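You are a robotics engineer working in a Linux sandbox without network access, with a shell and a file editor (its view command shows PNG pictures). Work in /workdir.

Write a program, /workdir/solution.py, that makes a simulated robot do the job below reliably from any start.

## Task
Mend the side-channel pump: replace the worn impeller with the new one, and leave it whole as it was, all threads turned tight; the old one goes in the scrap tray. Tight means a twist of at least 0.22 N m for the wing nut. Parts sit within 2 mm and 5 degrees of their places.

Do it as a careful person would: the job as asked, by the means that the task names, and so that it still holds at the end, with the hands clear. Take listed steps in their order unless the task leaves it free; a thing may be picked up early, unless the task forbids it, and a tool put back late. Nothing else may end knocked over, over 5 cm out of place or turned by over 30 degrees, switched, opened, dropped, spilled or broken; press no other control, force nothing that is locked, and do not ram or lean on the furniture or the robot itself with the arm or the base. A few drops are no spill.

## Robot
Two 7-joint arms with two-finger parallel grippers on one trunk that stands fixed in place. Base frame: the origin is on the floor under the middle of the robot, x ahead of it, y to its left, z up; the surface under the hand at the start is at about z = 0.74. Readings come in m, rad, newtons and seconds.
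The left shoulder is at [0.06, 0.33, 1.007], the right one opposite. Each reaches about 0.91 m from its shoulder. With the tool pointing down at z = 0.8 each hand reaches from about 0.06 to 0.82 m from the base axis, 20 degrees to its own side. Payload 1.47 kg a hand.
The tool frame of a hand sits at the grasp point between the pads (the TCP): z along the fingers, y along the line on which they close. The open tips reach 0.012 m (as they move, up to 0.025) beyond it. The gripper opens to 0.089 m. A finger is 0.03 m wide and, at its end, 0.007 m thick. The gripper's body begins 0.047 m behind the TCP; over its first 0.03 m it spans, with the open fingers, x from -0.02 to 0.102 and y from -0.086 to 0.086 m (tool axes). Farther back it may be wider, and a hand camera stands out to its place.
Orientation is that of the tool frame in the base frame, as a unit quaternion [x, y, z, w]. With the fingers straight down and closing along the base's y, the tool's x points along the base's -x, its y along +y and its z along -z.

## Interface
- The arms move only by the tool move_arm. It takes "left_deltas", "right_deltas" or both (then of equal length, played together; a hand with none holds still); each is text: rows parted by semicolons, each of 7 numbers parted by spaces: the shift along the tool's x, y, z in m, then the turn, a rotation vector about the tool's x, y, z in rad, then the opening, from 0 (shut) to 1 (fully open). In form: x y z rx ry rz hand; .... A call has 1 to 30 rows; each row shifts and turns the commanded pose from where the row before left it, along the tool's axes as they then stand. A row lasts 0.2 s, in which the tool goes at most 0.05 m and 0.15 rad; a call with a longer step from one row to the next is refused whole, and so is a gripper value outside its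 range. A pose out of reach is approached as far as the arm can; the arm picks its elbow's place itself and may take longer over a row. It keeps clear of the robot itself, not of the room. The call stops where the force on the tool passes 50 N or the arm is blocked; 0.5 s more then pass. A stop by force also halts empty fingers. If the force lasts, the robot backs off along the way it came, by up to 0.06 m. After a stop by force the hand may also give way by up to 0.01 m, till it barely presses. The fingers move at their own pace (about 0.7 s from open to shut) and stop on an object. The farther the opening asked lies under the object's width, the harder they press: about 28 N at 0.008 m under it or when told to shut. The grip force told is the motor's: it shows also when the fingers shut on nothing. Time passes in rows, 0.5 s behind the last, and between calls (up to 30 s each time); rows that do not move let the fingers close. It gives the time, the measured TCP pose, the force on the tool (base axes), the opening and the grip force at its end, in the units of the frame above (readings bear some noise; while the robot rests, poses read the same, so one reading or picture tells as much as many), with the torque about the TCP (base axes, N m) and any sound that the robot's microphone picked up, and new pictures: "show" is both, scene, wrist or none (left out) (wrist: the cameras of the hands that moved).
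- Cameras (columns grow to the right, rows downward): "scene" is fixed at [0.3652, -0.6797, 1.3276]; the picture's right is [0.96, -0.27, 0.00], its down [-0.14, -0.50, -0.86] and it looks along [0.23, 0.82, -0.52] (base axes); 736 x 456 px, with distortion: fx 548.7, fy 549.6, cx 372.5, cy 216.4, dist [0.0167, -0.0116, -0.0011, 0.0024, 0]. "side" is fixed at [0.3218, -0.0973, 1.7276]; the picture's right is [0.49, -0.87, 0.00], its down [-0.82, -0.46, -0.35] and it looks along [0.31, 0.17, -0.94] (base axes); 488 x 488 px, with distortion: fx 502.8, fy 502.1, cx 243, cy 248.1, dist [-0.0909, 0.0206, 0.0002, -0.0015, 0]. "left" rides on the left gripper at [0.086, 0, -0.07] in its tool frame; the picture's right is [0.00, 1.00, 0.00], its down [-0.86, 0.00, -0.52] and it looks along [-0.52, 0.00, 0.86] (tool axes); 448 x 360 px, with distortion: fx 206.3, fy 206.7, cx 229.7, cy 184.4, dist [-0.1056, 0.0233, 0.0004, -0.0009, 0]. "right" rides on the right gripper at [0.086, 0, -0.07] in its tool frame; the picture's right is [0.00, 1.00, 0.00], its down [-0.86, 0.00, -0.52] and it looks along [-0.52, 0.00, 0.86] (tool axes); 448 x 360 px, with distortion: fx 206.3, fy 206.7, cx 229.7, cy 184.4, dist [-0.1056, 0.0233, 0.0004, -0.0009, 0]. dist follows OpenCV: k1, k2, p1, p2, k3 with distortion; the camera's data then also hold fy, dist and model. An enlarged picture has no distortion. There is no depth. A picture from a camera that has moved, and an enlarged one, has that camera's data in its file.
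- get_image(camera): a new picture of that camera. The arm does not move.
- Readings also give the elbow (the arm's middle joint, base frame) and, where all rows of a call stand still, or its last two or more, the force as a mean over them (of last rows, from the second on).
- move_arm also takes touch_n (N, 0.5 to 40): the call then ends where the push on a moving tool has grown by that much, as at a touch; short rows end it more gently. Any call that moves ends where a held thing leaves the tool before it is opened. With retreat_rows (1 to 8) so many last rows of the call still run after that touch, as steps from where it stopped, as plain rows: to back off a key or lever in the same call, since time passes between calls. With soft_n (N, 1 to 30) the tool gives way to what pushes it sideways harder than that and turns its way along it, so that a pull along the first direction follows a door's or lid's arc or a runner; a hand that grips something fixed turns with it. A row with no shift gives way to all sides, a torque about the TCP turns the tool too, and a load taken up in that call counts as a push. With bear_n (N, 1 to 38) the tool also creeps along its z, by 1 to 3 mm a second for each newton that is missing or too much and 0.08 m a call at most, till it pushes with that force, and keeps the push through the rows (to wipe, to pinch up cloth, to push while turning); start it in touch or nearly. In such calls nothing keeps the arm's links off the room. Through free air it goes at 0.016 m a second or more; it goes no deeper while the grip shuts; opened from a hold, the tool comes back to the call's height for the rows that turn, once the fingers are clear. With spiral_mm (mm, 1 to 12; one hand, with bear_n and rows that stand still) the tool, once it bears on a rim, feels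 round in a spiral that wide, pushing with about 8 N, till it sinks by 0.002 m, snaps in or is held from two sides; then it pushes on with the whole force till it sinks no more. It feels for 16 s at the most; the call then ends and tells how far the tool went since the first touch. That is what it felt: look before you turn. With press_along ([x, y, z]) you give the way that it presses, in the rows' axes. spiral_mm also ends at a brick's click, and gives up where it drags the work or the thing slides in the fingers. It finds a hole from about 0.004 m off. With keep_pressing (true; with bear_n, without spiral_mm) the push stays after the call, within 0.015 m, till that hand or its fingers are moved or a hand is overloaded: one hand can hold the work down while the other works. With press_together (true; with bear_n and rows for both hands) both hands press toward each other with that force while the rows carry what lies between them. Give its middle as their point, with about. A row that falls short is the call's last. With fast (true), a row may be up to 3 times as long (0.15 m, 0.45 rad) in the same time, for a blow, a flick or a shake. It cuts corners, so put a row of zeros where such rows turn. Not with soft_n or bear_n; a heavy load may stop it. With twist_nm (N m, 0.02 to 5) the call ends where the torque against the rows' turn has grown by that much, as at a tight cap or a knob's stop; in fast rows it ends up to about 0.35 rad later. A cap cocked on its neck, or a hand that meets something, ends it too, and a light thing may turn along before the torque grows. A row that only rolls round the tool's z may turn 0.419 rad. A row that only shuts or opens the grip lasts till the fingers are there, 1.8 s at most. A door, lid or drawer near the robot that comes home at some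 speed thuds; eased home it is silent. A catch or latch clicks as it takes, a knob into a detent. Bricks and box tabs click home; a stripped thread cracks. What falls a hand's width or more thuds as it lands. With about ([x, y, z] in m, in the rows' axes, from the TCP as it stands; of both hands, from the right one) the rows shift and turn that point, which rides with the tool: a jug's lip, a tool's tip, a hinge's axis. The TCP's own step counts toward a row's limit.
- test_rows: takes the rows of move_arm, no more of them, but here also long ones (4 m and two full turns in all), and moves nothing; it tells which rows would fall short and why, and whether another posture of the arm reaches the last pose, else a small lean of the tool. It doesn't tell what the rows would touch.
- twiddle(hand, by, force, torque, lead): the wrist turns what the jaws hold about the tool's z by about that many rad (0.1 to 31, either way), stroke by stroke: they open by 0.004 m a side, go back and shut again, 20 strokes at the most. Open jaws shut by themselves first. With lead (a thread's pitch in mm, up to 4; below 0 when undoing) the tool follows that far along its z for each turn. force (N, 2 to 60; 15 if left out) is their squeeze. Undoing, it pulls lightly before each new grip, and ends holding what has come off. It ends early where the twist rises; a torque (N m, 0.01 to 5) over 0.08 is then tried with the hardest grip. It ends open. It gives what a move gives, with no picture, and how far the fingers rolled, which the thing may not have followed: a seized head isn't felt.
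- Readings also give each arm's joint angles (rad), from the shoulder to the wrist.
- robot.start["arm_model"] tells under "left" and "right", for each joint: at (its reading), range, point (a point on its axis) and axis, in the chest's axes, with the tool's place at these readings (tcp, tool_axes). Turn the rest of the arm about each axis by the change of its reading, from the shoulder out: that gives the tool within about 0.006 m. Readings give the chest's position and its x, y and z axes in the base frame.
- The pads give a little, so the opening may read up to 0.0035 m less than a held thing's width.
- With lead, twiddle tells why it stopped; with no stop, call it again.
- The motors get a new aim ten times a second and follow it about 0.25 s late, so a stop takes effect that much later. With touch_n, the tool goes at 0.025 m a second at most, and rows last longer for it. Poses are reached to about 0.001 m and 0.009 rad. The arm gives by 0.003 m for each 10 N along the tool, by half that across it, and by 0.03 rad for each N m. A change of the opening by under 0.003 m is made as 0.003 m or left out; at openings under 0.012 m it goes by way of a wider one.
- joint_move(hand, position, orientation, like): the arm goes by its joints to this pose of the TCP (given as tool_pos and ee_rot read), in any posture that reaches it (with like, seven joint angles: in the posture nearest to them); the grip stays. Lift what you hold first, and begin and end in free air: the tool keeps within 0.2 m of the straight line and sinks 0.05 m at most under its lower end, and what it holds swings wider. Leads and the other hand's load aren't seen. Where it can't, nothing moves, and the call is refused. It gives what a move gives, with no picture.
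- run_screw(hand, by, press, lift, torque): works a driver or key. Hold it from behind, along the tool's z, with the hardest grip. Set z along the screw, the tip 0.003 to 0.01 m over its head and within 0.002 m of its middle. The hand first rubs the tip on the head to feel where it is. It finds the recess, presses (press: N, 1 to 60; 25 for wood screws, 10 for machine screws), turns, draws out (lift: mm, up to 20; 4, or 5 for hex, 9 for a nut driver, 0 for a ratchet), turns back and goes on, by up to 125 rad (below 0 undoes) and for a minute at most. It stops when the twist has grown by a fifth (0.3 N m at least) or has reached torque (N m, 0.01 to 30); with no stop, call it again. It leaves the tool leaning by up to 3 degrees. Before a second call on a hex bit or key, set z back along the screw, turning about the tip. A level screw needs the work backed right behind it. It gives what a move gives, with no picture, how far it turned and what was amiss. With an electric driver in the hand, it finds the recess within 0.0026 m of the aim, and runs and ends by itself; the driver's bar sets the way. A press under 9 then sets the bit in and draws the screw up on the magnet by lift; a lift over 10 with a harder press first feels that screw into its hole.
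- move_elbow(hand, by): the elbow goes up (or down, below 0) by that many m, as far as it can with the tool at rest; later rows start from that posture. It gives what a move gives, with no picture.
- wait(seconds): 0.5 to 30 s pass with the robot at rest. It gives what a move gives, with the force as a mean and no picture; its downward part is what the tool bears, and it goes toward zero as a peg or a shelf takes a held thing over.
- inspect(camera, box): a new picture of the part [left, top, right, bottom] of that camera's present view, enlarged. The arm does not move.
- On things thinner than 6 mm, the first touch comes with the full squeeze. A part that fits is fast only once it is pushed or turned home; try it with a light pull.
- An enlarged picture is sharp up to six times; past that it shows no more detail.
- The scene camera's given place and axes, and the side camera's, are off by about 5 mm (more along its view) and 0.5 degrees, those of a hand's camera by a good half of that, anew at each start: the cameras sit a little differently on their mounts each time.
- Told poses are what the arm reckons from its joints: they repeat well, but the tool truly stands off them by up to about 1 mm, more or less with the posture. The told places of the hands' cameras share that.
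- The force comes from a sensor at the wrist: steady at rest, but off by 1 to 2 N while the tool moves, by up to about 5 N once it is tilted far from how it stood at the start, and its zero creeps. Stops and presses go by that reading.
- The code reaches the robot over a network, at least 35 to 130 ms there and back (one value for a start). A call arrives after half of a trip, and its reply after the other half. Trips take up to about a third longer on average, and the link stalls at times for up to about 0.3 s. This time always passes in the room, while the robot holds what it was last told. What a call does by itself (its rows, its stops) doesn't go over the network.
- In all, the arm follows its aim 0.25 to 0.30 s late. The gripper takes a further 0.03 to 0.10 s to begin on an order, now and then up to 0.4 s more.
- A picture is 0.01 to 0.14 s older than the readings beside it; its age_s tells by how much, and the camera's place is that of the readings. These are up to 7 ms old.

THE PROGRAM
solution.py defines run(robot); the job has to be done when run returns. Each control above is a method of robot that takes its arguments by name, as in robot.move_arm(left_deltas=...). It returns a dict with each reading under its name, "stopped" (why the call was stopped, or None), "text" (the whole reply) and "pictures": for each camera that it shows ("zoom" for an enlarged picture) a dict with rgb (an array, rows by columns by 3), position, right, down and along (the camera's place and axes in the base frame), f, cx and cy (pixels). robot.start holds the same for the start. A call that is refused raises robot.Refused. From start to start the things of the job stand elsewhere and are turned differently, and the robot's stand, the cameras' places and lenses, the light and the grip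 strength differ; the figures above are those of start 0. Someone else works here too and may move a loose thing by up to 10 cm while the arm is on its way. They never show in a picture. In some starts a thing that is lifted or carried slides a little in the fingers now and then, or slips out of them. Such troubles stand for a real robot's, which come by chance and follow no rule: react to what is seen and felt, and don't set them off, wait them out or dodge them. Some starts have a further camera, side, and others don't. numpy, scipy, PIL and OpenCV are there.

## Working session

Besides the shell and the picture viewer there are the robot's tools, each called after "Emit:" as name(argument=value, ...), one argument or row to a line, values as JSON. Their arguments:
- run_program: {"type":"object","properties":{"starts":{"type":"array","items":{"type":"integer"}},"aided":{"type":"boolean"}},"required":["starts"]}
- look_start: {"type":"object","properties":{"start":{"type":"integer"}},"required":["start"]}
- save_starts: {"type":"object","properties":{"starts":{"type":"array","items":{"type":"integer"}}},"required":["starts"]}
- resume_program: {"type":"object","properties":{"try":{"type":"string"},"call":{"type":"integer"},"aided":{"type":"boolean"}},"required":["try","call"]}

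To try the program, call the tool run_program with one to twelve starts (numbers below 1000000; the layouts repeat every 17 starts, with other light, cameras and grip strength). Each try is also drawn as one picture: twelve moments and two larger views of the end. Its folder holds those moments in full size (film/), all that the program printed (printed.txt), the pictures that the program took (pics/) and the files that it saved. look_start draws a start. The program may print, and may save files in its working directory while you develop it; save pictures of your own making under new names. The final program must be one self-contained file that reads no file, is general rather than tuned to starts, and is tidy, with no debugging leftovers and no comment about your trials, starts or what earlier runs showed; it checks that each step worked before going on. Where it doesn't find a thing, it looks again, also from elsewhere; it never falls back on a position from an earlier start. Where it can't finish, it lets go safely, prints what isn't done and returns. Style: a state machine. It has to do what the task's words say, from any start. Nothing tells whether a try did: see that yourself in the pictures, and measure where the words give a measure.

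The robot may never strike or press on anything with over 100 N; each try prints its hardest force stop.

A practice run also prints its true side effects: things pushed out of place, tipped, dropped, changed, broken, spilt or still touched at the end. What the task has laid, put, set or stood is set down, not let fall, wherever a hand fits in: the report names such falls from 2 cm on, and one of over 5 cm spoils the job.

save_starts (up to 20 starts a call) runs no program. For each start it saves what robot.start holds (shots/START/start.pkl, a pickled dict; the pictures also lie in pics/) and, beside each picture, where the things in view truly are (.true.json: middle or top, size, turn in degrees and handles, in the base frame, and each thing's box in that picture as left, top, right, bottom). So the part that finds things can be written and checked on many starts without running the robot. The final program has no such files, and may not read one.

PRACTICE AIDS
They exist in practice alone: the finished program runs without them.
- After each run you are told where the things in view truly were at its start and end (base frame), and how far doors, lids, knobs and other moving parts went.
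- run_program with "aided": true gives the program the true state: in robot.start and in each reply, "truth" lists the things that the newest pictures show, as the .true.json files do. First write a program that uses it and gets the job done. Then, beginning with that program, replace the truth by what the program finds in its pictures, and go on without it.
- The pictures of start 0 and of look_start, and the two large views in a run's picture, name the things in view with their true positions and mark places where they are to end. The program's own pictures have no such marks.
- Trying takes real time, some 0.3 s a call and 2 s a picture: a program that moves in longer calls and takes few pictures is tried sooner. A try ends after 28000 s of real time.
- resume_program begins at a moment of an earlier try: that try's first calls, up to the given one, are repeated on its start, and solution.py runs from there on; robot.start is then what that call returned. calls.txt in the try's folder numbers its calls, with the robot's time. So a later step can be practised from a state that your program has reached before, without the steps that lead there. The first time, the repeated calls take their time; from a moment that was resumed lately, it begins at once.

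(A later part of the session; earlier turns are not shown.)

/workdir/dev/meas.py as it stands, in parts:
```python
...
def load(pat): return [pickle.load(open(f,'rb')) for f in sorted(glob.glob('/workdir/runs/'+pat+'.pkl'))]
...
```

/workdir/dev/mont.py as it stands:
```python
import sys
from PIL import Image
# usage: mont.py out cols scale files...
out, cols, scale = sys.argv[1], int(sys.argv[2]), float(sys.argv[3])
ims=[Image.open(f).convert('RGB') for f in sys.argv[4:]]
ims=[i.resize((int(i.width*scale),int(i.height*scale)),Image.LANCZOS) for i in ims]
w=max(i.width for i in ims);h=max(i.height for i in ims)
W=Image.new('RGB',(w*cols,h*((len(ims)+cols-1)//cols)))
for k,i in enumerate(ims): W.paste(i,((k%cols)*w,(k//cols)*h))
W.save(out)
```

```bash
cd /workdir; cat src/a_head.py src/b_shapes.py src/c_view.py
```

```text
"""Replace the impeller of the side-channel pump.

The parts are found by fitting their shapes to the edges in the wrist cameras' pictures. A state
machine takes the pump apart, scraps the worn impeller, and builds the pump up with the new one.
Poses are 4 x 4 matrices; a part's origin is the middle of its foot, with z along its axis.
"""
import math

import cv2
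import numpy as np
from scipy.optimize import least_squares
from scipy.spatial import ConvexHull
from scipy.spatial.transform import Rotation

MM = 0.001
DEG = math.pi / 180
BENCH = 0.74
UP = np.array([0.0, 0.0, 1.0])


# ---------------------------------------------------------------- poses

def pose(position=(0, 0, 0), turn=(0, 0, 0)):
    """Pose from a position and a rotation vector."""
    matrix = np.eye(4)
    matrix[:3, :3] = cv2.Rodrigues(np.array(turn, float))[0]
    matrix[:3, 3] = position
    return matrix


def level(position=(0, 0, 0), yaw=0.0):
    return pose(position, (0, 0, yaw))


def lifted(matrix, height):
    return pose((0, 0, height)) @ matrix


def nudged(matrix, step):
    """Shift a pose and turn it about its own origin, both along the outer frame's axes."""
    moved = pose(turn=step[3:]) @ matrix
    moved[:3, 3] = matrix[:3, 3] + step[:3]
    return moved


def inverse(matrix):
    return np.linalg.inv(matrix)


def apply(matrix, points):
    return np.asarray(points, float) @ matrix[:3, :3].T + matrix[:3, 3]


def turn_between(start, end):
    """Rotation vector from one pose to another, in the first one's axes."""
    return Rotation.from_matrix(start[:3, :3].T @ end[:3, :3]).as_rotvec()


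def heading(matrix):
    """Yaw of a part, or of a tool that points down, taken from its y axis."""
    return math.atan2(-matrix[0, 1], matrix[1, 1])


def tilt(matrix):
    return math.acos(np.clip(matrix[2, 2], -1, 1))


def wrapped(angle, period=2 * math.pi):
    return (angle + period / 2) % period - period / 2


def apart(first, second):
    """Horizontal distance between two poses."""
    return float(np.linalg.norm(first[:2, 3] - second[:2, 3]))


# ---------------------------------------------------------------- shapes

class Shape:
    """A body made of convex solids, with the rims of its holes. Both are given as points in mm."""

    def __init__(self, solids, rims=(), spacing=2.5):
        self.solids = [np.asarray(solid, float) * MM for solid in solids]
        self.planes = []
        lines = []
        for solid in self.solids:
            hull = ConvexHull(solid)
            self.planes.append(np.unique(hull.equations.round(6), axis=0))
            for face, neighbours in enumerate(hull.neighbors):
                for other in neighbours[neighbours > face]:
                    ends = solid[np.intersect1d(hull.simplices[face], hull.simplices[other])]
                    normals = hull.equations[[face, other], :3]
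                    if normals[0] @ normals[1] < 0.9999:
                        lines.append((*ends, *normals, normals[0] @ normals[1] < 0.85))
        for points, facing in rims:
            points = np.asarray(points, float) * MM
            lines += [(a, b, facing * UP, facing * UP, True)
                      for a, b in zip(points, np.roll(points, 1, axis=0))]
        samples = []
        for a, b, left, right, sharp in lines:
            length = np.linalg.norm(b - a)
            count = max(1, round(length / (spacing * MM)))
            samples += [(a + (b - a) * (i + 0.5) / count, (b - a) / length, left, right, sharp)
                        for i in range(count)]
        self.points, self.tangents, self.left, self.right, self.sharp = map(np.array, zip(*samples))
        self.corners = np.vstack(self.solids)
        self.middle = (self.corners.min(0) + self.corners.max(0)) / 2
        self.radius = float(np.linalg.norm(self.corners - self.middle, axis=1).max())

    def hides(self, points, eye):
        """Which of the points this shape hides from the eye (all in the shape's frame)."""
        hidden = np.zeros(len(points), bool)
        for planes in self.planes:
            height = points @ planes[:, :3].T + planes[:, 3] + 0.15 * MM
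            slope = (eye - points) @ planes[:, :3].T
            crossing = -height / np.where(np.abs(slope) < 1e-12, 1e-12, slope)
            enters = np.where(slope < 0, crossing, 0).max(1)
            leaves = np.where(slope >= 0, crossing, 1).min(1)
            hidden |= np.maximum(enters, 0) < np.minimum(leaves, 1)
        return hidden

    def edges(self, at, eye, screens=(), most=None):
        """Points and tangents of the edges seen from the eye; screens are (shape, pose) pairs."""
        own_eye = apply(inverse(at), eye)
        sight = own_eye - self.points
        left, right = (sight * self.left).sum(1) > 0, (sight * self.right).sum(1) > 0
        index = np.flatnonzero((left != right) | (self.sharp & left))
        if most and len(index) > most:
            index = np.random.default_rng(0).choice(index, most, replace=False)
        index = index[~self.hides(self.points[index], own_eye)]
        for shape, place in screens:
            into = inverse(place)
            index = index[~shape.hides(apply(into @ at, self.points[index]), apply(into, eye))]
        return self.points[index], self.tangents[index]

    def clearance(self, points):
        """A lower bound of each point's distance from the shape, below zero inside it."""
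        return np.min([(points @ planes[:, :3].T + planes[:, 3]).max(1) for planes in self.planes], 0)


def ring(radius, z, y=0.0, sides=None, x=0.0):
    sides = sides or int(np.clip(4 * round(radius * 0.7), 16, 48))
    angles = np.arange(sides) * 2 * math.pi / sides
    return np.column_stack([x + radius * np.sin(angles), y + radius * np.cos(angles), np.full(sides, z)])


def lathed(profile, y=0.0, sides=None, x=0.0):
    """Solid of revolution from (radius, z) pairs."""
    sides = sides or len(ring(max(radius for radius, _ in profile), 0))
    return np.vstack([ring(radius, z, y, sides, x) for radius, z in profile])


def block(xs, ys, zs):
    return np.array([(x, y, z) for x in xs for y in ys for z in zs], float)


def flange(*layers):
    """The two-eared outline that housing, plate and cover share, from (inset, z) pairs."""
    return np.vstack([ring(radius - inset, z, y, 36) for inset, z in layers
                      for radius, y in ((42.4, 0), (12.0, STUD_Y), (12.0, -STUD_Y))])


def stacked(*pieces):
    """Solids and rims of several (solids, rims, height) pieces, one above the other."""
    return ([solid + (0, 0, z) for solids, _, z in pieces for solid in solids],
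            [(points + (0, 0, z), facing) for _, rims, z in pieces for points, facing in rims])


STUD_Y = 62.0
STUDS = (-STUD_Y, STUD_Y)
IMPELLER_Z, PLATE_Z, COVER_Z, NUT_Z, SHAFT_TOP, STUD_TOP = 30.0, 44.0, 49.0, 68.0, 53.0, 75.5
PITCH = 1.25 * MM

HOUSING = ([block((-63, 63), (-94, 94), (0, 8)), lathed([(40, 8), (40, 30)]),
            flange((0, 30), (0, 43.3), (0.7, 44)),
            lathed([(11, -58), (11, -30)])[:, [2, 0, 1]] + (0, 0, 22),
            lathed([(12.5, -68), (12.5, -58)])[:, [2, 0, 1]] + (0, 0, 22)]
           + [lathed([(3, 44), (3, 74.7), (2.3, STUD_TOP)], y) for y in STUDS],
           [(ring(32.4, 43.9), 1)])
SHAFT = [lathed([(5.77, 34), (5.77, 50.6), (3.9, SHAFT_TOP)], sides=6)], []
PORT = np.array([(r * math.cos(a * DEG), r * math.sin(a * DEG), 4.8)
                 for r, way in ((22.3, 1), (30.2, -1)) for a in range(-30 * way, 31 * way, 10 * way)])
PLATE = ([flange((0, 0), (0, 4.3), (0.5, 4.8)), lathed([(20.8, 4.8), (20.8, 17), (19.6, 18)])],
         [(ring(12.7, 17.9), 1), (PORT, 1), (PORT * (-1, 1, 1), 1), (ring(12.7, 0), -1)]
         + [(ring(3.6, z, y), facing) for y in STUDS for z, facing in ((4.8, 1), (0, -1))])
COVER = ([flange((0, 0), (0, 9), (1, 10)), lathed([(32.4, 10), (32.4, 17.6), (31.2, 18.8)]),
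          lathed([(17.9, 18.8), (17.9, 37.2), (17.1, 38)])]
         + [lathed([(11.2, 10), (11.2, 18), (10.2, 19)], y) for y in STUDS],
         [(ring(11.8, 37.9), 1)] + [(ring(3.7, z, y), facing) for y in STUDS
                                    for z, facing in ((18.9, 1), (0, -1))])
IMPELLER = ([lathed([(17.6, 0), (17.6, 13.5)]), lathed([(11.8, 13.5), (11.8, 27.3), (11.1, 28)])]
            + [apply(level(yaw=k * 30 * DEG), block((17, 31.8), (-1.7, 1.7), (0, 13.5)))
               for k in range(12)],
            [(ring(6.1, 28, sides=6), 1), (ring(6.1, 0, sides=6), -1)])
WING = [(6, 4), (11, 4.3), (18.7, 12), (19.2, 18), (15.7, 20.3), (10.7, 19.3), (6, 11)]
NUT = ([lathed([(8.3, 0), (8.3, 9.4), (6.3, 11.2)])]
       + [np.array([(way * x, y, z) for x, z in WING for y in (-2, 2)]) for way in (1, -1)],
       [(ring(4.2, 11.1), 1), (ring(4.2, 0), -1)])
TRAY = ([block((-60, 60), (-70, 70), (0, 4))]
        + [block((way * 56, way * 60), (-70, 70), (0, 35)) for way in (1, -1)]
        + [block((-60, 60), (way * 66, way * 70), (0, 35)) for way in (1, -1)], [])

CLOSED_PUMP = Shape(*stacked((*HOUSING, 0), (*PLATE, PLATE_Z), (*COVER, COVER_Z)))
OPEN_PUMP = Shape(*HOUSING)
SHAFT_SHAPE = Shape(*SHAFT, spacing=0.7)
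PLATE_SHAPE = Shape(*PLATE)
COVER_SHAPE = Shape(*COVER)
IMPELLER_SHAPE = Shape(*IMPELLER, spacing=1.5)
NUT_SHAPE = Shape(*NUT, spacing=0.8)
TRAY_SHAPE = Shape(*TRAY, spacing=4)


def fingertip(opening):
    """How far the fingertips reach beyond the TCP at this opening."""
    return math.sqrt(0.055 ** 2 - (opening / 2 - 0.009) ** 2) - 0.030


def gripper_shape(opening):
    """Fingers, links, body and camera in the tool's frame."""
    inner, tip = opening / 2 / MM, fingertip(opening) / MM
    solids = [block((-20, 40), (-60, 60), (-150, -47)), block((60, 102), (-18, 18), (-100, -80))]
    for way in (1, -1):
        solids += [block((-15, 15), (way * inner, way * (inner + 7.5)), (tip - 45, tip)),
                   block((-15, 15), (way * inner, way * (inner + 15)), (tip - 45, tip - 15)),
                   np.vstack([block((-16, 16), (way * (inner + 2), way * (inner + 30)), (tip - 32,)),
                              block((-16, 16), (way * 5, way * (inner + 42)), (-47,))])]
    return Shape(solids, spacing=6)


# ---------------------------------------------------------------- pictures and fitting

class View:
    """A picture with its camera's pose and the hand that took it."""

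    def __init__(self, picture, tool, opening, mount):
        self.rgb = picture["rgb"]
        self.size = np.array(self.rgb.shape[1::-1])
        self.focal = np.array([picture["f"], picture.get("fy", picture["f"])])
        self.centre = np.array([picture["cx"], picture["cy"]])
        self.distortion = picture.get("dist")
        self.told = pose(picture["position"])
        self.told[:3, :3] = np.column_stack([picture["right"], picture["down"], picture["along"]])
        self.tool = tool
        self.gripper = (gripper_shape(opening), tool)
        self.tone = cv2.GaussianBlur(np.sqrt(self.rgb.astype(np.float32) + 4), (0, 0), 0.8)
        self.faint = max(0.12, 2.2 * float(np.median(np.linalg.norm(np.diff(self.tone, axis=0), axis=2))))
        self.remount(mount)

    def remount(self, mount):
        """Correct the camera's told pose by a shift and a turn in its own axes."""
        self.camera = self.told @ pose(mount[:3], mount[3:])
        self.eye = self.camera[:3, 3]

    def project(self, points):
        seen = (np.atleast_2d(points) - self.eye) @ self.camera[:3, :3]
        flat = seen[:, :2] / np.maximum(seen[:, 2:], 1e-3)
        if self.distortion is not None:
            k1, k2, p1, p2, k3 = self.distortion
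            x, y = flat.T
            square = np.minimum(x * x + y * y, 4.0)
            flat = (flat * (1 + k1 * square + k2 * square ** 2 + k3 * square ** 3)[:, None]
                    + np.column_stack([2 * p1 * x * y + p2 * (square + 2 * x * x),
                                       p1 * (square + 2 * y * y) + 2 * p2 * x * y]))
        return self.centre + self.focal * flat

    def on_plane(self, pixel, z):
        """The point at height z that a pixel of an enlarged picture shows."""
        ray = self.camera[:3, :3] @ [*((pixel - self.centre) / self.focal), 1]
        return self.eye + ray * (z - self.eye[2]) / ray[2]

    def inside(self, pixels, margin=2):
        return ((pixels >= margin) & (pixels < self.size - 1 - margin)).all(-1)

    def scale(self, point):
        """Pixels per metre at a point."""
        return self.focal[0] / max(0.01, (point - self.eye) @ self.camera[:3, 2])

    def outline(self, shape, at, screens=(), most=None):
        """The shape's edge points in this picture: own coordinates, pixels, normals in the picture."""
        points, tangents = shape.edges(at, self.eye, [self.gripper, *screens], most)
        pixels = self.project(apply(at, points))
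        along = self.project(apply(at, points + 1e-4 * tangents)) - pixels
        normals = along[:, ::-1] * (1, -1) / (np.linalg.norm(along, axis=1, keepdims=True) + 1e-9)
        inside = self.inside(pixels)
        return points[inside], pixels[inside], normals[inside]

    def nearest_edges(self, pixels, normals, reach):
        """Offset to the best edge along each normal, and how clear that edge is (0 to 1)."""
        if not len(pixels):
            return np.zeros(0), np.zeros(0)
        steps = np.arange(-reach - 0.75, reach + 0.76, 0.25)
        grid = (pixels[:, None] + normals[:, None] * steps[:, None]).astype(np.float32)
        tones = cv2.remap(self.tone, grid, None, cv2.INTER_LINEAR, borderMode=cv2.BORDER_REPLICATE)
        strength = np.linalg.norm(tones[:, 4:] - tones[:, :-4], axis=2)
        peak = (strength[:, 1:-1] >= strength[:, 2:]) & (strength[:, 1:-1] > strength[:, :-2])
        strength, offsets = strength[:, 1:-1] * peak, steps[3:-3]
        best = (np.sqrt(strength) * np.exp(-(offsets / reach) ** 2)).argmax(1)
        clear = strength[np.arange(len(best)), best] / self.faint
        return offsets[best], np.clip(clear - 0.6, 0, 1)

    def match(self, shape, at, screens=()):
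        """The share of the shape's visible edges that the picture shows."""
        _, pixels, normals = self.outline(shape, at, screens)
        if len(pixels) < 25:
            return 0.0
        slack = max(1.0, 0.3 * MM * self.scale(at[:3, 3]))
        offsets, clear = self.nearest_edges(pixels, normals, 2 * slack)
        return float(np.mean(clear * np.exp(-0.5 * (offsets / slack) ** 2)))


def fit(views, shape, at, leeway, screens=(), reaches=(8, 5, 3, 2, 1.5), frame=None, mount=None):
    """Move a pose until the shape's edges lie on those of the pictures.

    leeway holds the spread that is expected of the six pose errors, along the axes of `frame`.
    Given the camera's present `mount`, that is fitted too, and is returned with the pose.
    """
    frame = np.eye(4) if frame is None else frame
    start = inverse(frame) @ at
    spread = np.array([*leeway, *(() if mount is None else MOUNT_LEEWAY)])
    x = np.zeros(len(spread))

    def posed(x):
        step = x * spread
        if mount is not None:
            for view in views:
                view.remount(mount + step[6:])
        return frame @ nudged(start, step[:6])

    def errors(x, pairs, noise):
        at = posed(x)
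        misses = np.concatenate([((view.project(apply(at, points)) - targets) * normals).sum(1)
                                 for view, points, targets, normals, _ in pairs])
        weights = np.concatenate([pair[4] for pair in pairs])
        return np.concatenate([0.3 * weights * np.sign(misses) * np.sqrt(np.log1p((misses / noise) ** 2)), x])

    for reach in reaches:
        pairs, at = [], posed(x)
        for view in views:
            points, pixels, normals = view.outline(shape, at, screens)
            offsets, clear = view.nearest_edges(pixels, normals, reach)
            pairs.append((view, points, pixels + normals * offsets[:, None], normals, np.sqrt(clear)))
        x = least_squares(errors, x, args=(pairs, 0.35 * reach), method="lm", ftol=1e-4,
                          max_nfev=12 * len(x)).x
    return posed(x) if mount is None else (posed(x), mount + (x * spread)[6:])


def sweep(view, shape, guesses, span, screens=(), keep=4):
    """Slide each guessed pose over the picture, up to `span` away, and return the best places."""
    middle = apply(guesses[0], shape.middle)
    shrink = min(1.0, 45 / (shape.radius * view.scale(middle)))
    small = cv2.resize(view.tone, None, fx=shrink, fy=shrink, interpolation=cv2.INTER_AREA)
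    across, down = (cv2.Sobel(small, cv2.CV_32F, *order) / 8 for order in ((1, 0), (0, 1)))
    xx, yy, xy = (across ** 2).sum(2), (down ** 2).sum(2), (across * down).sum(2)
    strength = np.sqrt(xx + yy)
    clear = np.clip(strength / max(0.15, 3 * float(np.median(strength))) - 0.3, 0, 1)
    direction = 0.5 * np.arctan2(2 * xy, xx - yy)
    reach = max(2, round(span * view.scale(middle) * shrink))
    bins = 12
    maps = []
    for k in range(bins):
        response = cv2.dilate(clear * np.cos(direction - k * math.pi / bins) ** 8, np.ones((3, 3)))
        maps.append(np.pad(cv2.GaussianBlur(response, (0, 0), 0.8), reach + 1))
    found = []
    for guess in guesses:
        _, pixels, normals = view.outline(shape, guess, screens, most=350)
        if len(pixels) < 25:
            continue
        total = np.zeros((2 * reach + 1, 2 * reach + 1), np.float32)
        kinds = np.round(np.arctan2(normals[:, 1], normals[:, 0]) * bins / math.pi).astype(int) % bins
        for (u, v), kind in zip(np.round((pixels + 0.5) * shrink + 0.5).astype(int), kinds):
            total += maps[kind][v:v + 2 * reach + 1, u:u + 2 * reach + 1]
        _, best, _, peak = cv2.minMaxLoc(total)
        old = apply(guess, shape.middle)
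        new = view.on_plane(view.project(old)[0] + (np.array(peak) - reach) / shrink, old[2])
        found.append((best / (len(pixels) + 10), pose(new - old) @ guess))
    return [at for _, at in sorted(found, key=lambda pair: -pair[0])[:keep]]


MOUNT_LEEWAY = (3 * MM,) * 3 + (0.4 * DEG,) * 3
STANDING = (20 * MM, 20 * MM, 0.1 * MM, 0.1 * DEG, 0.1 * DEG, 20 * DEG)
LOOSE = (20 * MM, 20 * MM, 3 * MM, 3 * DEG, 3 * DEG, 20 * DEG)
```

```bash
cd /workdir; cat dev/base2.py dev/off.py; ls runs; ls runs/006_start0 runs/007_start0 runs/008_start10
```

```text
import math, pickle
import numpy as np, cv2
from scipy.spatial.transform import Rotation as Rot
DOWN = np.diag([-1.0, 1.0, -1.0]); PI = math.pi; D = math.radians
def down(yaw=0.0, pitch=0.0):
    return Rot.from_euler('z', yaw).as_matrix() @ Rot.from_euler('y', pitch).as_matrix() @ DOWN
def project(pic, P):
    P = np.atleast_2d(np.asarray(P, float)) - pic['position']
    x = P @ pic['right'] / (P @ pic['along']); y = P @ pic['down'] / (P @ pic['along'])
    d = pic.get('dist')
    if d is not None:
        r2 = x*x+y*y; k = 1+d[0]*r2+d[1]*r2*r2+d[4]*r2**3
        x, y = x*k+2*d[2]*x*y+d[3]*(r2+2*x*x), y*k+d[2]*(r2+2*y*y)+2*d[3]*x*y
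    return np.stack([pic['cx']+pic['f']*x, pic['cy']+pic.get('fy', pic['f'])*y], -1)
def save(name, pic):
    cv2.imwrite(name+'.png', pic['rgb'][..., ::-1]); pickle.dump(pic, open(name+'.pkl', 'wb'))
def truth(r, name):
    return [t for t in r['truth'] if t['name'] == name]
def show(r, *names):
    for n in names:
        print('   TRUE', n, [(t.get('centre'), t.get('yaw'), t.get('tilt')) for t in truth(r, n)])
class Arm:
    def __init__(s, robot, side):
        s.robot, s.side, s.r = robot, side, robot.start
        s.s = 1 if side == 'left' else -1
        s.grip = min(1.0, s.r[side+'_gripper_width']/0.089); s.verbose = True; s.sync(); s.lens=None
    def sync(s): s.cp, s.cR = s.pos, s.R
    @property
    def pos(s): return np.array(s.r[s.side+'_tool_pos'])
    @property
    def R(s): return Rot.from_quat(s.r[s.side+'_ee_rot']).as_matrix()
    @property
    def F(s): return np.array(s.r.get(s.side+'_mean force', s.r[s.side+'_ft_force']))
    @property
    def T(s): return np.array(s.r[s.side+'_wrist_torque'])
    @property
    def w(s): return s.r[s.side+'_gripper_width']
    @property
    def yaw(s):
        y = s.R[:, 1]; return math.atan2(-y[0], y[1])
    def bearing(s, p): return math.atan2(p[1]-0.33*s.s, p[0]-0.06)
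    def log(s, tag, r):
        s.r = r; h = s.side
        if s.verbose:
            z = s.R[:,2]
            ex = [l for l in r['text'].split('\n') if not l.startswith(('time','left_','right_','chest','left joints','right joints'))]
            print(f"[{tag}] t={r['time']} p={(s.pos*1e3).round(1)} e={((s.pos-s.cp)*1e3).round(1)} yaw={math.degrees(s.yaw):.1f} tilt={math.degrees(z[0]):.1f},{math.degrees(z[1]):.1f} F={s.F} T={s.T} w={s.w*1e3:.1f} g={r[h+'_grasp_force']} j7={r[h+'_joint angles'][6]}", ex or '')
        return r
    def rows(s, rows, tag='rows', **kw):
        for i in range(0, len(rows), 30):
            part = rows[i:i+30]
            txt = '; '.join(' '.join(f'{v:.6f}' for v in row) for row in part)
            r = s.robot.move_arm(**{s.side+'_deltas': txt}, **kw)
            for row in part:
                s.cp = s.cp + s.cR @ np.array(row[:3]); s.cR = s.cR @ Rot.from_rotvec(row[3:6]).as_matrix(); s.grip = row[6]
            s.log(tag, r)
            if r['stopped'] or 'out of reach' in r['text'] or 'bear_n' in kw or 'soft_n' in kw:
                s.sync(); break
        return r
    def go(s, p, R=None, w=None, step=0.04, tag='go', hold=0, **kw):
        if w is not None: s.grip = min(1, w/0.089)
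        R1 = s.cR if R is None else R; p1 = np.array(p, float)
        rv = Rot.from_matrix(s.cR.T @ R1).as_rotvec()
        n = max(1, math.ceil(np.linalg.norm(p1-s.cp)/step), math.ceil(np.linalg.norm(rv)/0.14))
        out = []; R = s.cR
        for i in range(n):
            out.append([*(R.T @ (p1-s.cp)/n), *(rv/n), s.grip]); R = R @ Rot.from_rotvec(rv/n).as_matrix()
        return s.rows(out + [[0]*6+[s.grip]]*hold, tag, **kw)
    def up(s, dz, **kw): return s.go(s.cp+[0,0,dz], **kw)
    def jaw(s, w, n=1):
        return s.rows([[0]*6+[min(1, max(0, w/0.089))]]*n, 'jaw')
    def roll(s, ang, dz=0.0, step=0.4, **kw):
        n = max(1, math.ceil(abs(ang)/step))
        return s.rows([[0,0,dz/n,0,0,ang/n,s.grip]]*n, 'roll', **kw)
    def jmove(s, p, yaw, pitch=0.0):
        b = s.bearing(p)
        like = [-s.s*b, 0.5, 0.0, 1.6, 0.0, 1.1, (s.s*(yaw-b)) % (2*PI) - PI]
        r = s.robot.joint_move(hand=s.side, position=list(map(float,p)), orientation=Rot.from_matrix(down(yaw,pitch)).as_quat().tolist(), like=like)
        s.cp, s.cR = np.array(p, float), down(yaw,pitch); s.log('jmove', r)
    def snap(s, name=None, cam=None):
        cam = cam or s.side
        r = s.robot.get_image(camera=cam); pic = r['pictures'][cam]
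        if cam == s.side: s.lens = pic
        pic['tcp'] = s.pos; pic['R'] = s.R; pic['truth'] = r.get('truth'); pic['w'] = s.w
        if name: save(name, pic)
        s.last = r
        return pic
    def zoom(s, P, half, name):
        pic = dict(s.lens or s.robot.start['pictures'].get(s.side) or s.snap()); R = s.R
        pic['position'] = s.pos + R @ np.array([0.086, 0, -0.07])
        pic['right'] = R[:,1]; pic['down'] = R @ np.array([-0.857,0,-0.515]); pic['along'] = R @ np.array([-0.515,0,0.857])
        u, v = project(pic, P)[0]
        h = half*pic['f']/np.linalg.norm(np.array(P)-pic['position']); H, W = pic['rgb'].shape[:2]
        box = [int(max(0,u-h*1.24)), int(max(0,v-h)), int(min(W,u+h*1.24)), int(min(H,v+h))]
        r = s.robot.inspect(camera=s.side, box=box); z = r['pictures']['zoom']
        z['tcp'] = s.pos; z['R'] = s.R; z['truth'] = r.get('truth'); z['w'] = s.w; s.last = r
        save(name, z); return z
import pickle, glob, sys, time, os
src=''.join(open(f'/workdir/src/{n}.py').read() for n in (os.environ.get('SRC') or 'a_head b_shapes c_view').split())
exec(src)
np.set_printoptions(precision=2, suppress=True, linewidth=160)
def lv(pat, mount=np.zeros(6)):
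    out=[]
    for f in sorted(glob.glob('/workdir/runs/'+pat+'.pkl')):
        p=pickle.load(open(f,'rb')); T=np.eye(4); T[:3,:3]=p['R']; T[:3,3]=p['tcp']
        v=View(p,T,p['w'],mount); v.name=f; v.truth=p.get('truth'); out.append(v)
    return out
def draw(v, items, s=1, gain=1.0):
    im=cv2.resize(np.clip(v.rgb[...,::-1]*gain,0,255).astype(np.uint8),None,fx=s,fy=s,interpolation=cv2.INTER_CUBIC)
    for shape,at,*scr in items:
        _,px,_=v.outline(shape,at,*scr)
        for u in px:
            a,b=int(round((u[0]+.5)*s-.5)),int(round((u[1]+.5)*s-.5)); im[b:b+2,a:a+2]=(255,0,255)
    return im
def sheet(ims, cols, path='/workdir/tmp/m.png'):
    h=max(i.shape[0] for i in ims); w=max(i.shape[1] for i in ims); W=np.zeros((h*((len(ims)+cols-1)//cols),w*cols,3),np.uint8)
    for k,i in enumerate(ims): W[(k//cols)*h:(k//cols)*h+i.shape[0],(k%cols)*w:(k%cols)*w+i.shape[1]]=i
    cv2.imwrite(path,W)
def fmt(at): return f'{at[:3,3]*1e3} yaw {heading(at)/DEG:.1f} tilt {tilt(at)/DEG:.1f}'
002_start10
003_start1
004_start0
005_start0
006_start0
007_start0
008_start10
009_start10
010_start10
runs/006_start0:
calls.txt
cover_880_120.pkl
cover_880_120.png
cover_880_210.pkl
cover_880_210.png
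cover_880_30.pkl
cover_880_30.png
cover_880_300.pkl
cover_880_300.png
cover_grip.pkl
cover_grip.png
cover_held.pkl
cover_held.png
cover_park.pkl
cover_park.png
film
film.png
heldnut212.pkl
heldnut212.png
heldnut88.pkl
heldnut88.png
over.pkl
over.png
parknut212.pkl
parknut212.png
parknut88.pkl
parknut88.png
pics
plate_870_120.pkl
plate_870_120.png
plate_870_210.pkl
plate_870_210.png
plate_870_30.pkl
plate_870_30.png
plate_870_300.pkl
plate_870_300.png
printed.txt
pump_890_120.pkl
pump_890_120.png
pump_890_210.pkl
pump_890_210.png
pump_890_30.pkl
pump_890_30.png
pump_890_300.pkl
pump_890_300.png
solution.py

runs/007_start0:
calls.txt
empty_860_120.pkl
empty_860_120.png
empty_860_210.pkl
empty_860_210.png
empty_860_30.pkl
empty_860_30.png
empty_860_300.pkl
empty_860_300.png
empty_side.pkl
empty_side.png
film
film.png
new_120.pkl
new_120.png
new_210.pkl
new_210.png
new_30.pkl
new_30.png
new_300.pkl
new_300.png
nut_820_120.pkl
nut_820_120.png
nut_820_30.pkl
nut_820_30.png
nut_820_75.pkl
nut_820_75.png
pics
plate_grip.pkl
plate_grip.png
plate_held.pkl
plate_held.png
plate_park.pkl
plate_park.png
plate_side.pkl
plate_side.png
printed.txt
shaft.pkl
shaft.png
solution.py
tray.pkl
tray.png
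worn_870_120.pkl
worn_870_120.png
worn_870_210.pkl
worn_870_210.png
worn_870_30.pkl
worn_870_30.png
worn_870_300.pkl
worn_870_300.png
worn_grip.pkl
worn_grip.png
worn_held.pkl
worn_held.png
worn_park.pkl
worn_park.png

runs/008_start10:
calls.txt
film
film.png
heldnut213.pkl
heldnut213.png
heldnut89.pkl
heldnut89.png
in_port plate.pkl
in_port plate.png
in_pump cover.pkl
in_pump cover.png
in_worn impeller.pkl
in_worn impeller.png
overstud.pkl
overstud.png
pics
printed.txt
solution.py
```

```bash
cd /workdir; python dev/mont.py tmp/m.png 2 1 start0/pics/000_scene.png start0/pics/000_side.png start0/pics/000_left.png start0/pics/000_right.png; cat start0/pics/000_left.json; cat shots/0/pics/000_scene.true.json | head -c 2500
```

```text
{"position": [0.3648, 0.2323, 1.1356], "right": [-0.0052, 1.0, 0.0023], "down": [0.8576, 0.0033, 0.5144], "along": [0.5144, 0.0046, -0.8576], "f": 206.3, "cx": 229.7, "cy": 184.4, "fy": 206.7, "dist": [-0.1056, 0.0233, 0.0004, -0.0009, 0], "model": "radial", "age_s": 0.029}{"time_s": 0.0, "things": [{"name": "new impeller", "centre": [0.596, -0.044, 0.754], "size": [0.064, 0.064, 0.028], "yaw": -140.0, "tilt": 0, "foot_top_z": [0.74, 0.768], "box": [388, 292, 429, 326]}, {"name": "port plate", "centre": [0.62, 0.15, 0.793], "size": [0.148, 0.085, 0.018], "yaw": -90.0, "tilt": 0, "foot_top_z": [0.784, 0.802], "box": [366, 224, 412, 245]}, {"name": "pump cover", "centre": [0.62, 0.15, 0.808], "size": [0.148, 0.085, 0.038], "yaw": -90.0, "tilt": 0, "foot_top_z": [0.789, 0.827], "box": [366, 195, 412, 243]}, {"name": "wing nut", "centre": [0.62, 0.212, 0.818], "size": [0.039, 0.017, 0.02], "yaw": -90.0, "tilt": 0, "foot_top_z": [0.808, 0.828], "box": [375, 183, 384, 199]}, {"name": "wing nut", "centre": [0.62, 0.088, 0.818], "size": [0.039, 0.017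, 0.02], "yaw": -90.0, "tilt": 0, "foot_top_z": [0.808, 0.828], "box": [394, 216, 404, 233]}, {"name": "worn impeller", "centre": [0.62, 0.15, 0.784], "size": [0.064, 0.064, 0.028], "yaw": -90.0, "tilt": 0, "foot_top_z": [0.77, 0.798]}, {"name": "scrap tray", "top": [0.64, -0.2, 0.744], "size": [0.128, 0.108], "yaw": 90.0}, {"name": "scrap tray", "centre": [0.64, -0.2, 0.757], "size": [0.14, 0.12, 0.035], "yaw": -90.0, "tilt": 0, "foot_top_z": [0.74, 0.775], "box": [416, 320, 543, 430]}]}
```

View /workdir/tmp/m.png

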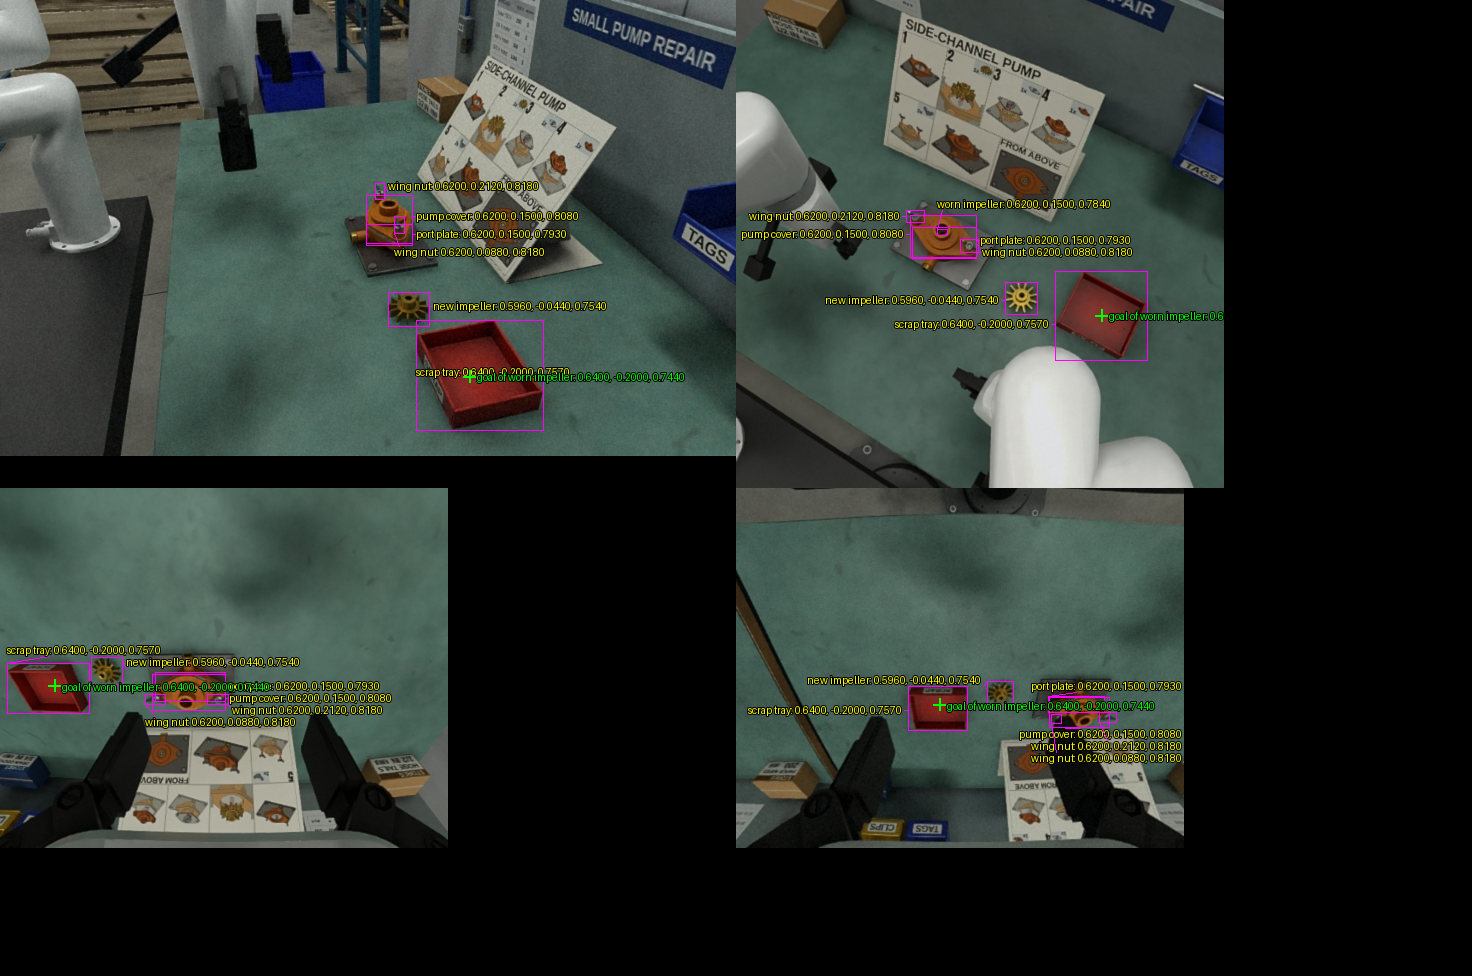

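```bash
cd /workdir
python dev/mont.py tmp/m.png 4 1 runs/006_start0/pump_890_30.png runs/006_start0/cover_880_120.png runs/006_start0/plate_870_30.png runs/007_start0/worn_870_30.png runs/007_start0/empty_860_30.png runs/007_start0/new_30.png runs/007_start0/shaft.png runs/007_start0/worn_held.png runs/007_start0/plate_held.png runs/006_start0/cover_held.png runs/008_start10/heldnut89.png runs/008_start10/overstud.png
```

```text
(no output)
```

View /workdir/tmp/m.png

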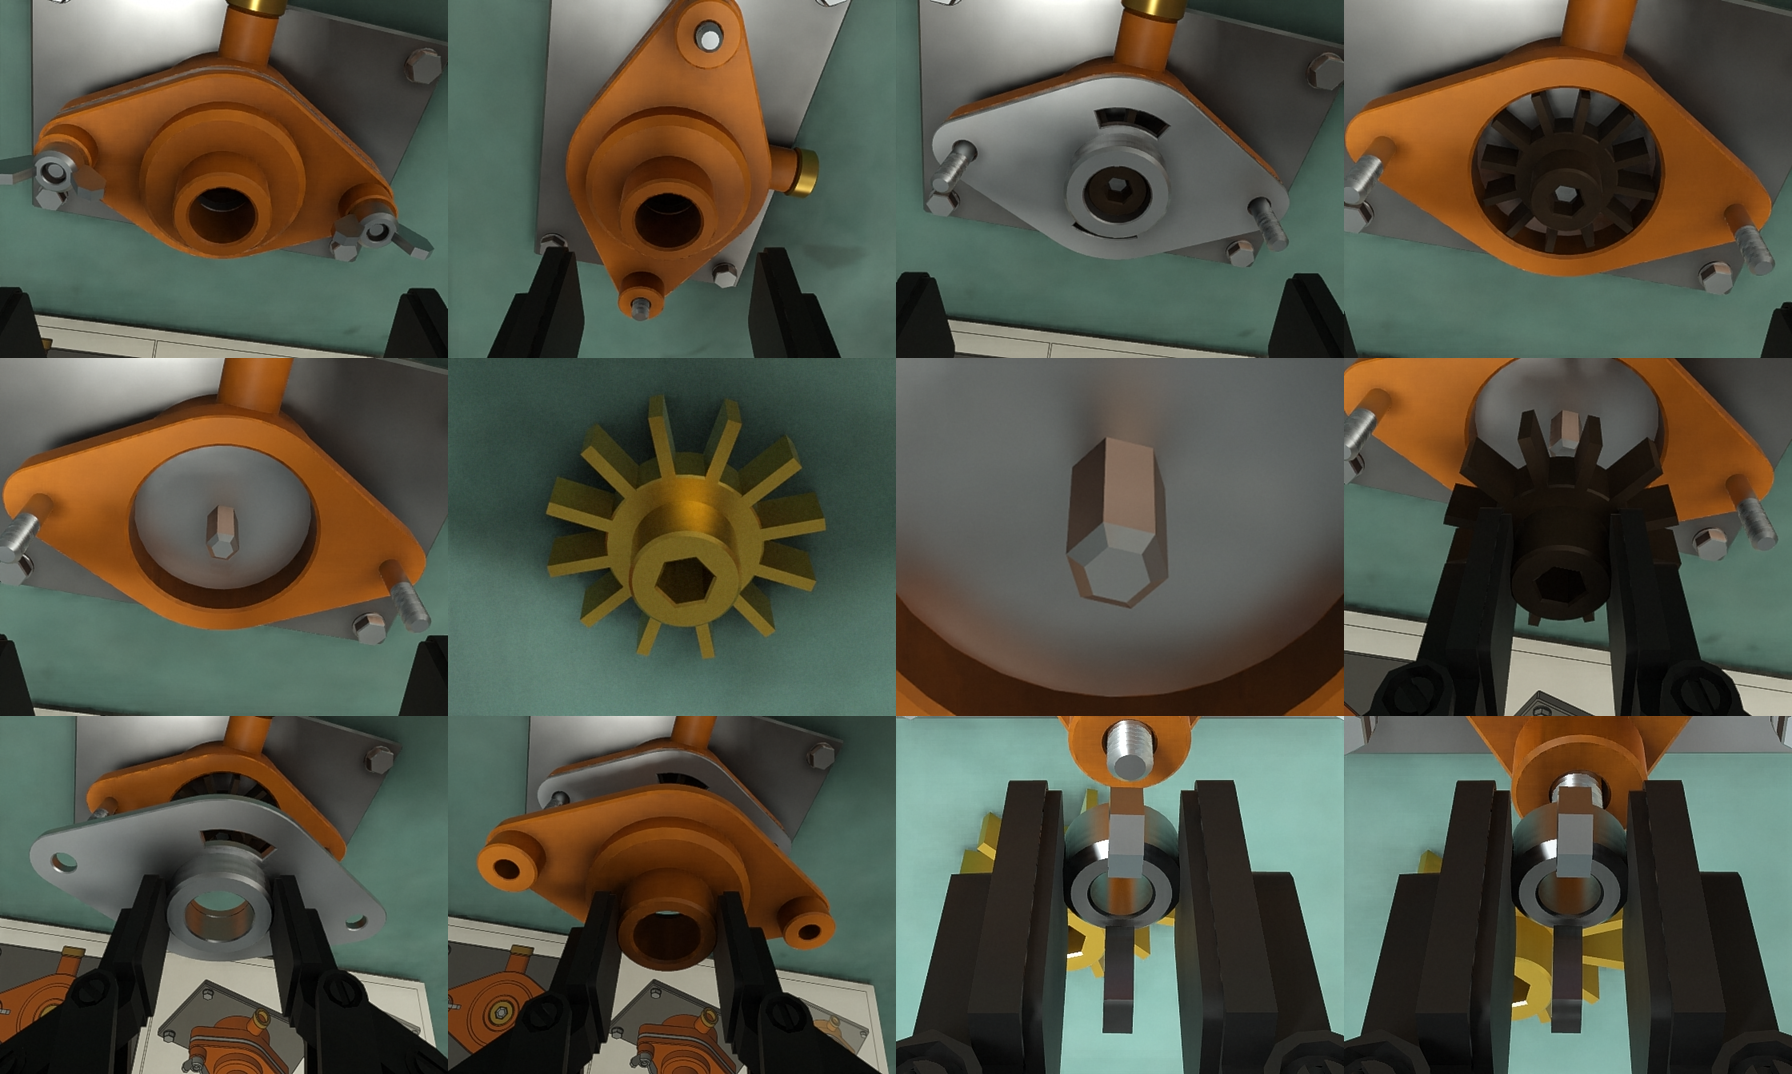

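Emit:
save_starts(
  starts=[17,18,19,20,33,1000,1001,1002,50003,50004,777777,999998],
)

```text
shots/17: start.pkl, pics/000_scene.true.json, pics/000_right.true.json, pics/000_left.true.json, pics/000_side.true.json
shots/18: start.pkl, pics/000_scene.true.json, pics/000_right.true.json, pics/000_left.true.json, pics/000_side.true.json
shots/19: start.pkl, pics/000_scene.true.json, pics/000_right.true.json, pics/000_left.true.json, pics/000_side.true.json
shots/20: start.pkl, pics/000_scene.true.json, pics/000_right.true.json, pics/000_left.true.json, pics/000_side.true.json
shots/33: start.pkl, pics/000_scene.true.json, pics/000_right.true.json, pics/000_left.true.json, pics/000_side.true.json
shots/1000: start.pkl, pics/000_scene.true.json, pics/000_right.true.json, pics/000_left.true.json, pics/000_side.true.json
shots/1001: start.pkl, pics/000_scene.true.json, pics/000_right.true.json, pics/000_left.true.json, pics/000_side.true.json
shots/1002: start.pkl, pics/000_scene.true.json, pics/000_right.true.json, pics/000_left.true.json, pics/000_side.true.json
shots/50003: start.pkl, pics/000_scene.true.json, pics/000_right.true.json, pics/000_left.true.json, pics/000_side.true.json
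shots/50004: start.pkl, pics/000_scene.true.json, pics/000_right.true.json, pics/000_left.true.json, pics/000_side.true.json
shots/777777: start.pkl, pics/000_scene.true.json, pics/000_right.true.json, pics/000_left.true.json, pics/000_side.true.json
shots/999998: start.pkl, pics/000_scene.true.json, pics/000_right.true.json, pics/000_left.true.json, pics/000_side.true.json
```

```bash
cd /workdir; cat > dev/lay.py <<'E'
import json,glob,pickle,math,os
for s in sorted(int(d) for d in os.listdir('shots')):
    T={}
    for f in glob.glob(f'shots/{s}/pics/*.true.json'):
        for t in json.load(open(f))['things']:
            if 'centre' in t: T[t['name']]=t
    st=pickle.load(open(f'shots/{s}/start.pkl','rb'))
    g=lambda n:(T[n]['centre'][:2],T[n]['yaw']) if n in T else None
    p=T['pump cover']['centre']
    print(s,s%17,'pump',g('pump cover'),T['pump cover']['foot_top_z'],'far stud %.3f'%math.hypot(p[0]-.06,p[1]-.062-.33),'new',g('new impeller'),'tray',g('scrap tray'),'L',st['left_tool_pos'],'R',st['right_tool_pos'],st['chest position'])
E
python dev/lay.py
```

```text
0 0 pump ([0.62, 0.15], -90.0) [0.789, 0.827] far stud 0.610 new ([0.596, -0.044], -140.0) tray ([0.64, -0.2], -90.0) L [0.4516, 0.2326, 1.0658] R [0.3695, -0.1303, 1.099] [0.0, -0.0001, 1.0069]
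1 1 pump ([0.67, 0.05], -90.0) [0.789, 0.827] far stud 0.699 new ([0.611, -0.13], 169.0) tray None L [0.3634, 0.1459, 1.1027] R [0.3614, -0.1511, 1.1148] [-0.0001, 0.0, 1.0071]
2 2 pump ([0.62, 0.15], -90.0) [0.789, 0.827] far stud 0.610 new ([0.723, 0.115], -70.0) tray ([0.64, -0.2], -90.0) L [0.4182, 0.1983, 1.0777] R [0.3837, -0.078, 1.0862] [0.0, 0.0001, 1.007]
3 3 pump ([0.62, 0.15], -90.0) [0.789, 0.827] far stud 0.610 new ([0.446, -0.013], 156.0) tray ([0.64, -0.2], -90.0) L [0.4096, 0.216, 1.0924] R [0.3739, -0.1171, 1.0911] [-0.0001, 0.0001, 1.0069]
4 4 pump ([0.72, 0.25], -90.0) [0.789, 0.827] far stud 0.675 new ([0.639, 0.12], -59.0) tray ([0.74, -0.1], -90.0) L [0.382, 0.2608, 1.0925] R [0.4581, -0.0679, 1.0319] [0.0001, -0.0, 1.007]
5 5 pump ([0.62, 0.15], -90.0) [0.789, 0.827] far stud 0.610 new ([0.647, -0.033], -164.0) tray ([0.64, -0.2], -90.0) L [0.3432, 0.1889, 1.1145] R [0.427, -0.1774, 1.0717] [0.0001, -0.0001, 1.007]
6 6 pump ([0.67, 0.15], -90.0) [0.789, 0.827] far stud 0.656 new ([0.628, -0.02], 73.0) tray ([0.69, -0.2], -90.0) L [0.4523, 0.263, 1.044] R [0.4275, -0.1776, 1.0585] [-0.0, -0.0, 1.007]
7 7 pump ([0.62, 0.15], -90.0) [0.789, 0.827] far stud 0.610 new ([0.675, -0.002], 115.0) tray ([0.64, -0.2], -90.0) L [0.4598, 0.2954, 1.0614] R [0.3696, -0.1297, 1.0764] [-0.0001, 0.0, 1.0071]
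8 8 pump ([0.62, 0.15], -90.0) [0.789, 0.827] far stud 0.610 new ([0.569, -0.047], 81.0) tray ([0.64, -0.2], -90.0) L [0.3255, 0.6301, 1.0938] R [0.3724, -0.1208, 1.0899] [0.0001, 0.0001, 1.007]
9 9 pump ([0.62, 0.1], -90.0) [0.789, 0.827] far stud 0.632 new ([0.691, -0.038], 90.0) tray ([0.64, -0.25], -90.0) L [0.4143, 0.2063, 1.0732] R [0.443, -0.1336, 1.0429] [0.0, -0.0001, 1.007]
10 10 pump ([0.62, 0.15], -90.0) [0.789, 0.827] far stud 0.610 new ([0.603, -0.005], -163.0) tray ([0.64, -0.2], -90.0) L [0.3816, 0.2624, 1.0689] R [0.4449, -0.1276, 1.0576] [-0.0001, 0.0001, 1.0069]
11 11 pump ([0.67, 0.1], -90.0) [0.789, 0.827] far stud 0.676 new ([0.619, 0.237], -33.0) tray None L [0.3943, 0.2424, 1.0591] R [0.3711, -0.1248, 1.1047] [-0.0, 0.0001, 1.007]
12 12 pump ([0.62, 0.15], -90.0) [0.789, 0.827] far stud 0.610 new ([0.648, 0.023], -74.0) tray ([0.64, -0.2], -90.0) L [0.4576, 0.2754, 1.0294] R [0.4497, -0.109, 1.0157] [-0.0001, 0.0001, 1.0069]
13 13 pump ([0.62, 0.25], -90.0) [0.789, 0.827] far stud 0.578 new ([0.504, 0.106], 136.0) tray ([0.64, -0.1], -90.0) L [0.3934, 0.3652, 1.0545] R [0.4627, -0.0153, 1.0088] [-0.0001, -0.0, 1.0071]
14 14 pump ([0.72, 0.2], -90.0) [0.789, 0.827] far stud 0.687 new ([0.609, 0.062], -98.0) tray None L [0.433, 0.3129, 1.0553] R [0.3869, -0.0607, 1.0508] [-0.0, -0.0001, 1.0069]
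15 15 pump ([0.62, 0.15], -90.0) [0.789, 0.827] far stud 0.610 new ([0.71, -0.015], -85.0) tray ([0.64, -0.2], -90.0) L [0.3358, 0.2014, 1.1152] R [0.4426, -0.1353, 1.0202] [0.0, 0.0002, 1.0071]
16 16 pump ([0.62, 0.05], -90.0) [0.789, 0.827] far stud 0.656 new ([0.478, 0.011], 66.0) tray None L [0.4623, 0.255, 1.0608] R [0.3579, -0.1588, 1.1129] [0.0001, -0.0001, 1.0071]
17 0 pump ([0.62, 0.15], -90.0) [0.789, 0.827] far stud 0.610 new ([0.596, -0.044], -140.0) tray ([0.64, -0.2], -90.0) L [0.415, 0.2055, 1.0605] R [0.3686, -0.1318, 1.0845] [0.0001, 0.0, 1.007]
18 1 pump ([0.67, 0.05], -90.0) [0.789, 0.827] far stud 0.699 new ([0.611, -0.13], 169.0) tray None L [0.4263, 0.1805, 1.0636] R [0.3572, -0.1605, 1.0939] [-0.0002, 0.0, 1.0071]
19 2 pump ([0.62, 0.15], -90.0) [0.789, 0.827] far stud 0.610 new ([0.723, 0.115], -70.0) tray ([0.64, -0.2], -90.0) L [0.3901, 0.2482, 1.0762] R [0.4489, -0.1119, 1.0197] [-0.0, 0.0001, 1.007]
20 3 pump ([0.62, 0.15], -90.0) [0.789, 0.827] far stud 0.610 new ([0.446, -0.013], 156.0) tray ([0.64, -0.2], -90.0) L [0.3899, 0.2489, 1.0707] R [0.3816, -0.0871, 1.0817] [0.0001, 0.0, 1.0069]
33 16 pump ([0.62, 0.05], -90.0) [0.789, 0.827] far stud 0.656 new ([0.478, 0.011], 66.0) tray ([0.635, -0.16], 180.0) L [0.4064, 0.2217, 1.0815] R [0.4401, -0.1418, 1.046] [-0.0, 0.0001, 1.0072]
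1000 14 pump ([0.72, 0.2], -90.0) [0.789, 0.827] far stud 0.687 new ([0.609, 0.061], -98.0) tray None L [0.41, 0.3042, 1.0769] R [0.3871, -0.0561, 1.0804] [0.0, -0.0002, 1.007]
1001 15 pump ([0.62, 0.15], -90.0) [0.789, 0.827] far stud 0.610 new ([0.71, -0.015], -85.0) tray ([0.64, -0.2], -90.0) L [0.4121, 0.2105, 1.0368] R [0.4354, -0.1558, 1.04] [-0.0001, 0.0002, 1.0072]
1002 16 pump ([0.62, 0.05], -90.0) [0.789, 0.827] far stud 0.656 new ([0.478, 0.011], 66.0) tray ([0.635, -0.16], 180.0) L [0.3681, 0.1347, 1.0783] R [0.4302, -0.1722, 1.0631] [-0.0, -0.0001, 1.0069]
50003 6 pump ([0.67, 0.15], -90.0) [0.789, 0.827] far stud 0.656 new ([0.628, -0.02], 73.0) tray None L [0.4204, 0.1929, 1.0278] R [0.3769, -0.1071, 1.0873] [0.0, -0.0, 1.0068]
50004 7 pump ([0.62, 0.15], -90.0) [0.789, 0.827] far stud 0.610 new ([0.675, -0.002], 115.0) tray None L [0.3482, 0.18, 1.102] R [0.383, -0.0825, 1.101] [0.0, 0.0001, 1.0071]
777777 10 pump ([0.62, 0.15], -90.0) [0.789, 0.827] far stud 0.610 new ([0.603, -0.005], -163.0) tray None L [0.4214, 0.1918, 1.0113] R [0.3688, -0.1329, 1.1052] [0.0001, -0.0002, 1.007]
999998 7 pump ([0.62, 0.15], -90.0) [0.789, 0.827] far stud 0.610 new ([0.675, -0.002], 114.0) tray ([0.64, -0.2], -90.0) L [0.3596, 0.1546, 1.109] R [0.3828, -0.0818, 1.0898] [-0.0, 0.0, 1.0069]
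```

```bash
cd /workdir; python dev/mont.py tmp/m.png 5 0.75 $(for s in 0 1 2 3 4 5 6 7 8 9 10 11 12 13 14 15 16; do echo shots/$s/pics/000_left.png; done)
```

```text
(no output)
```

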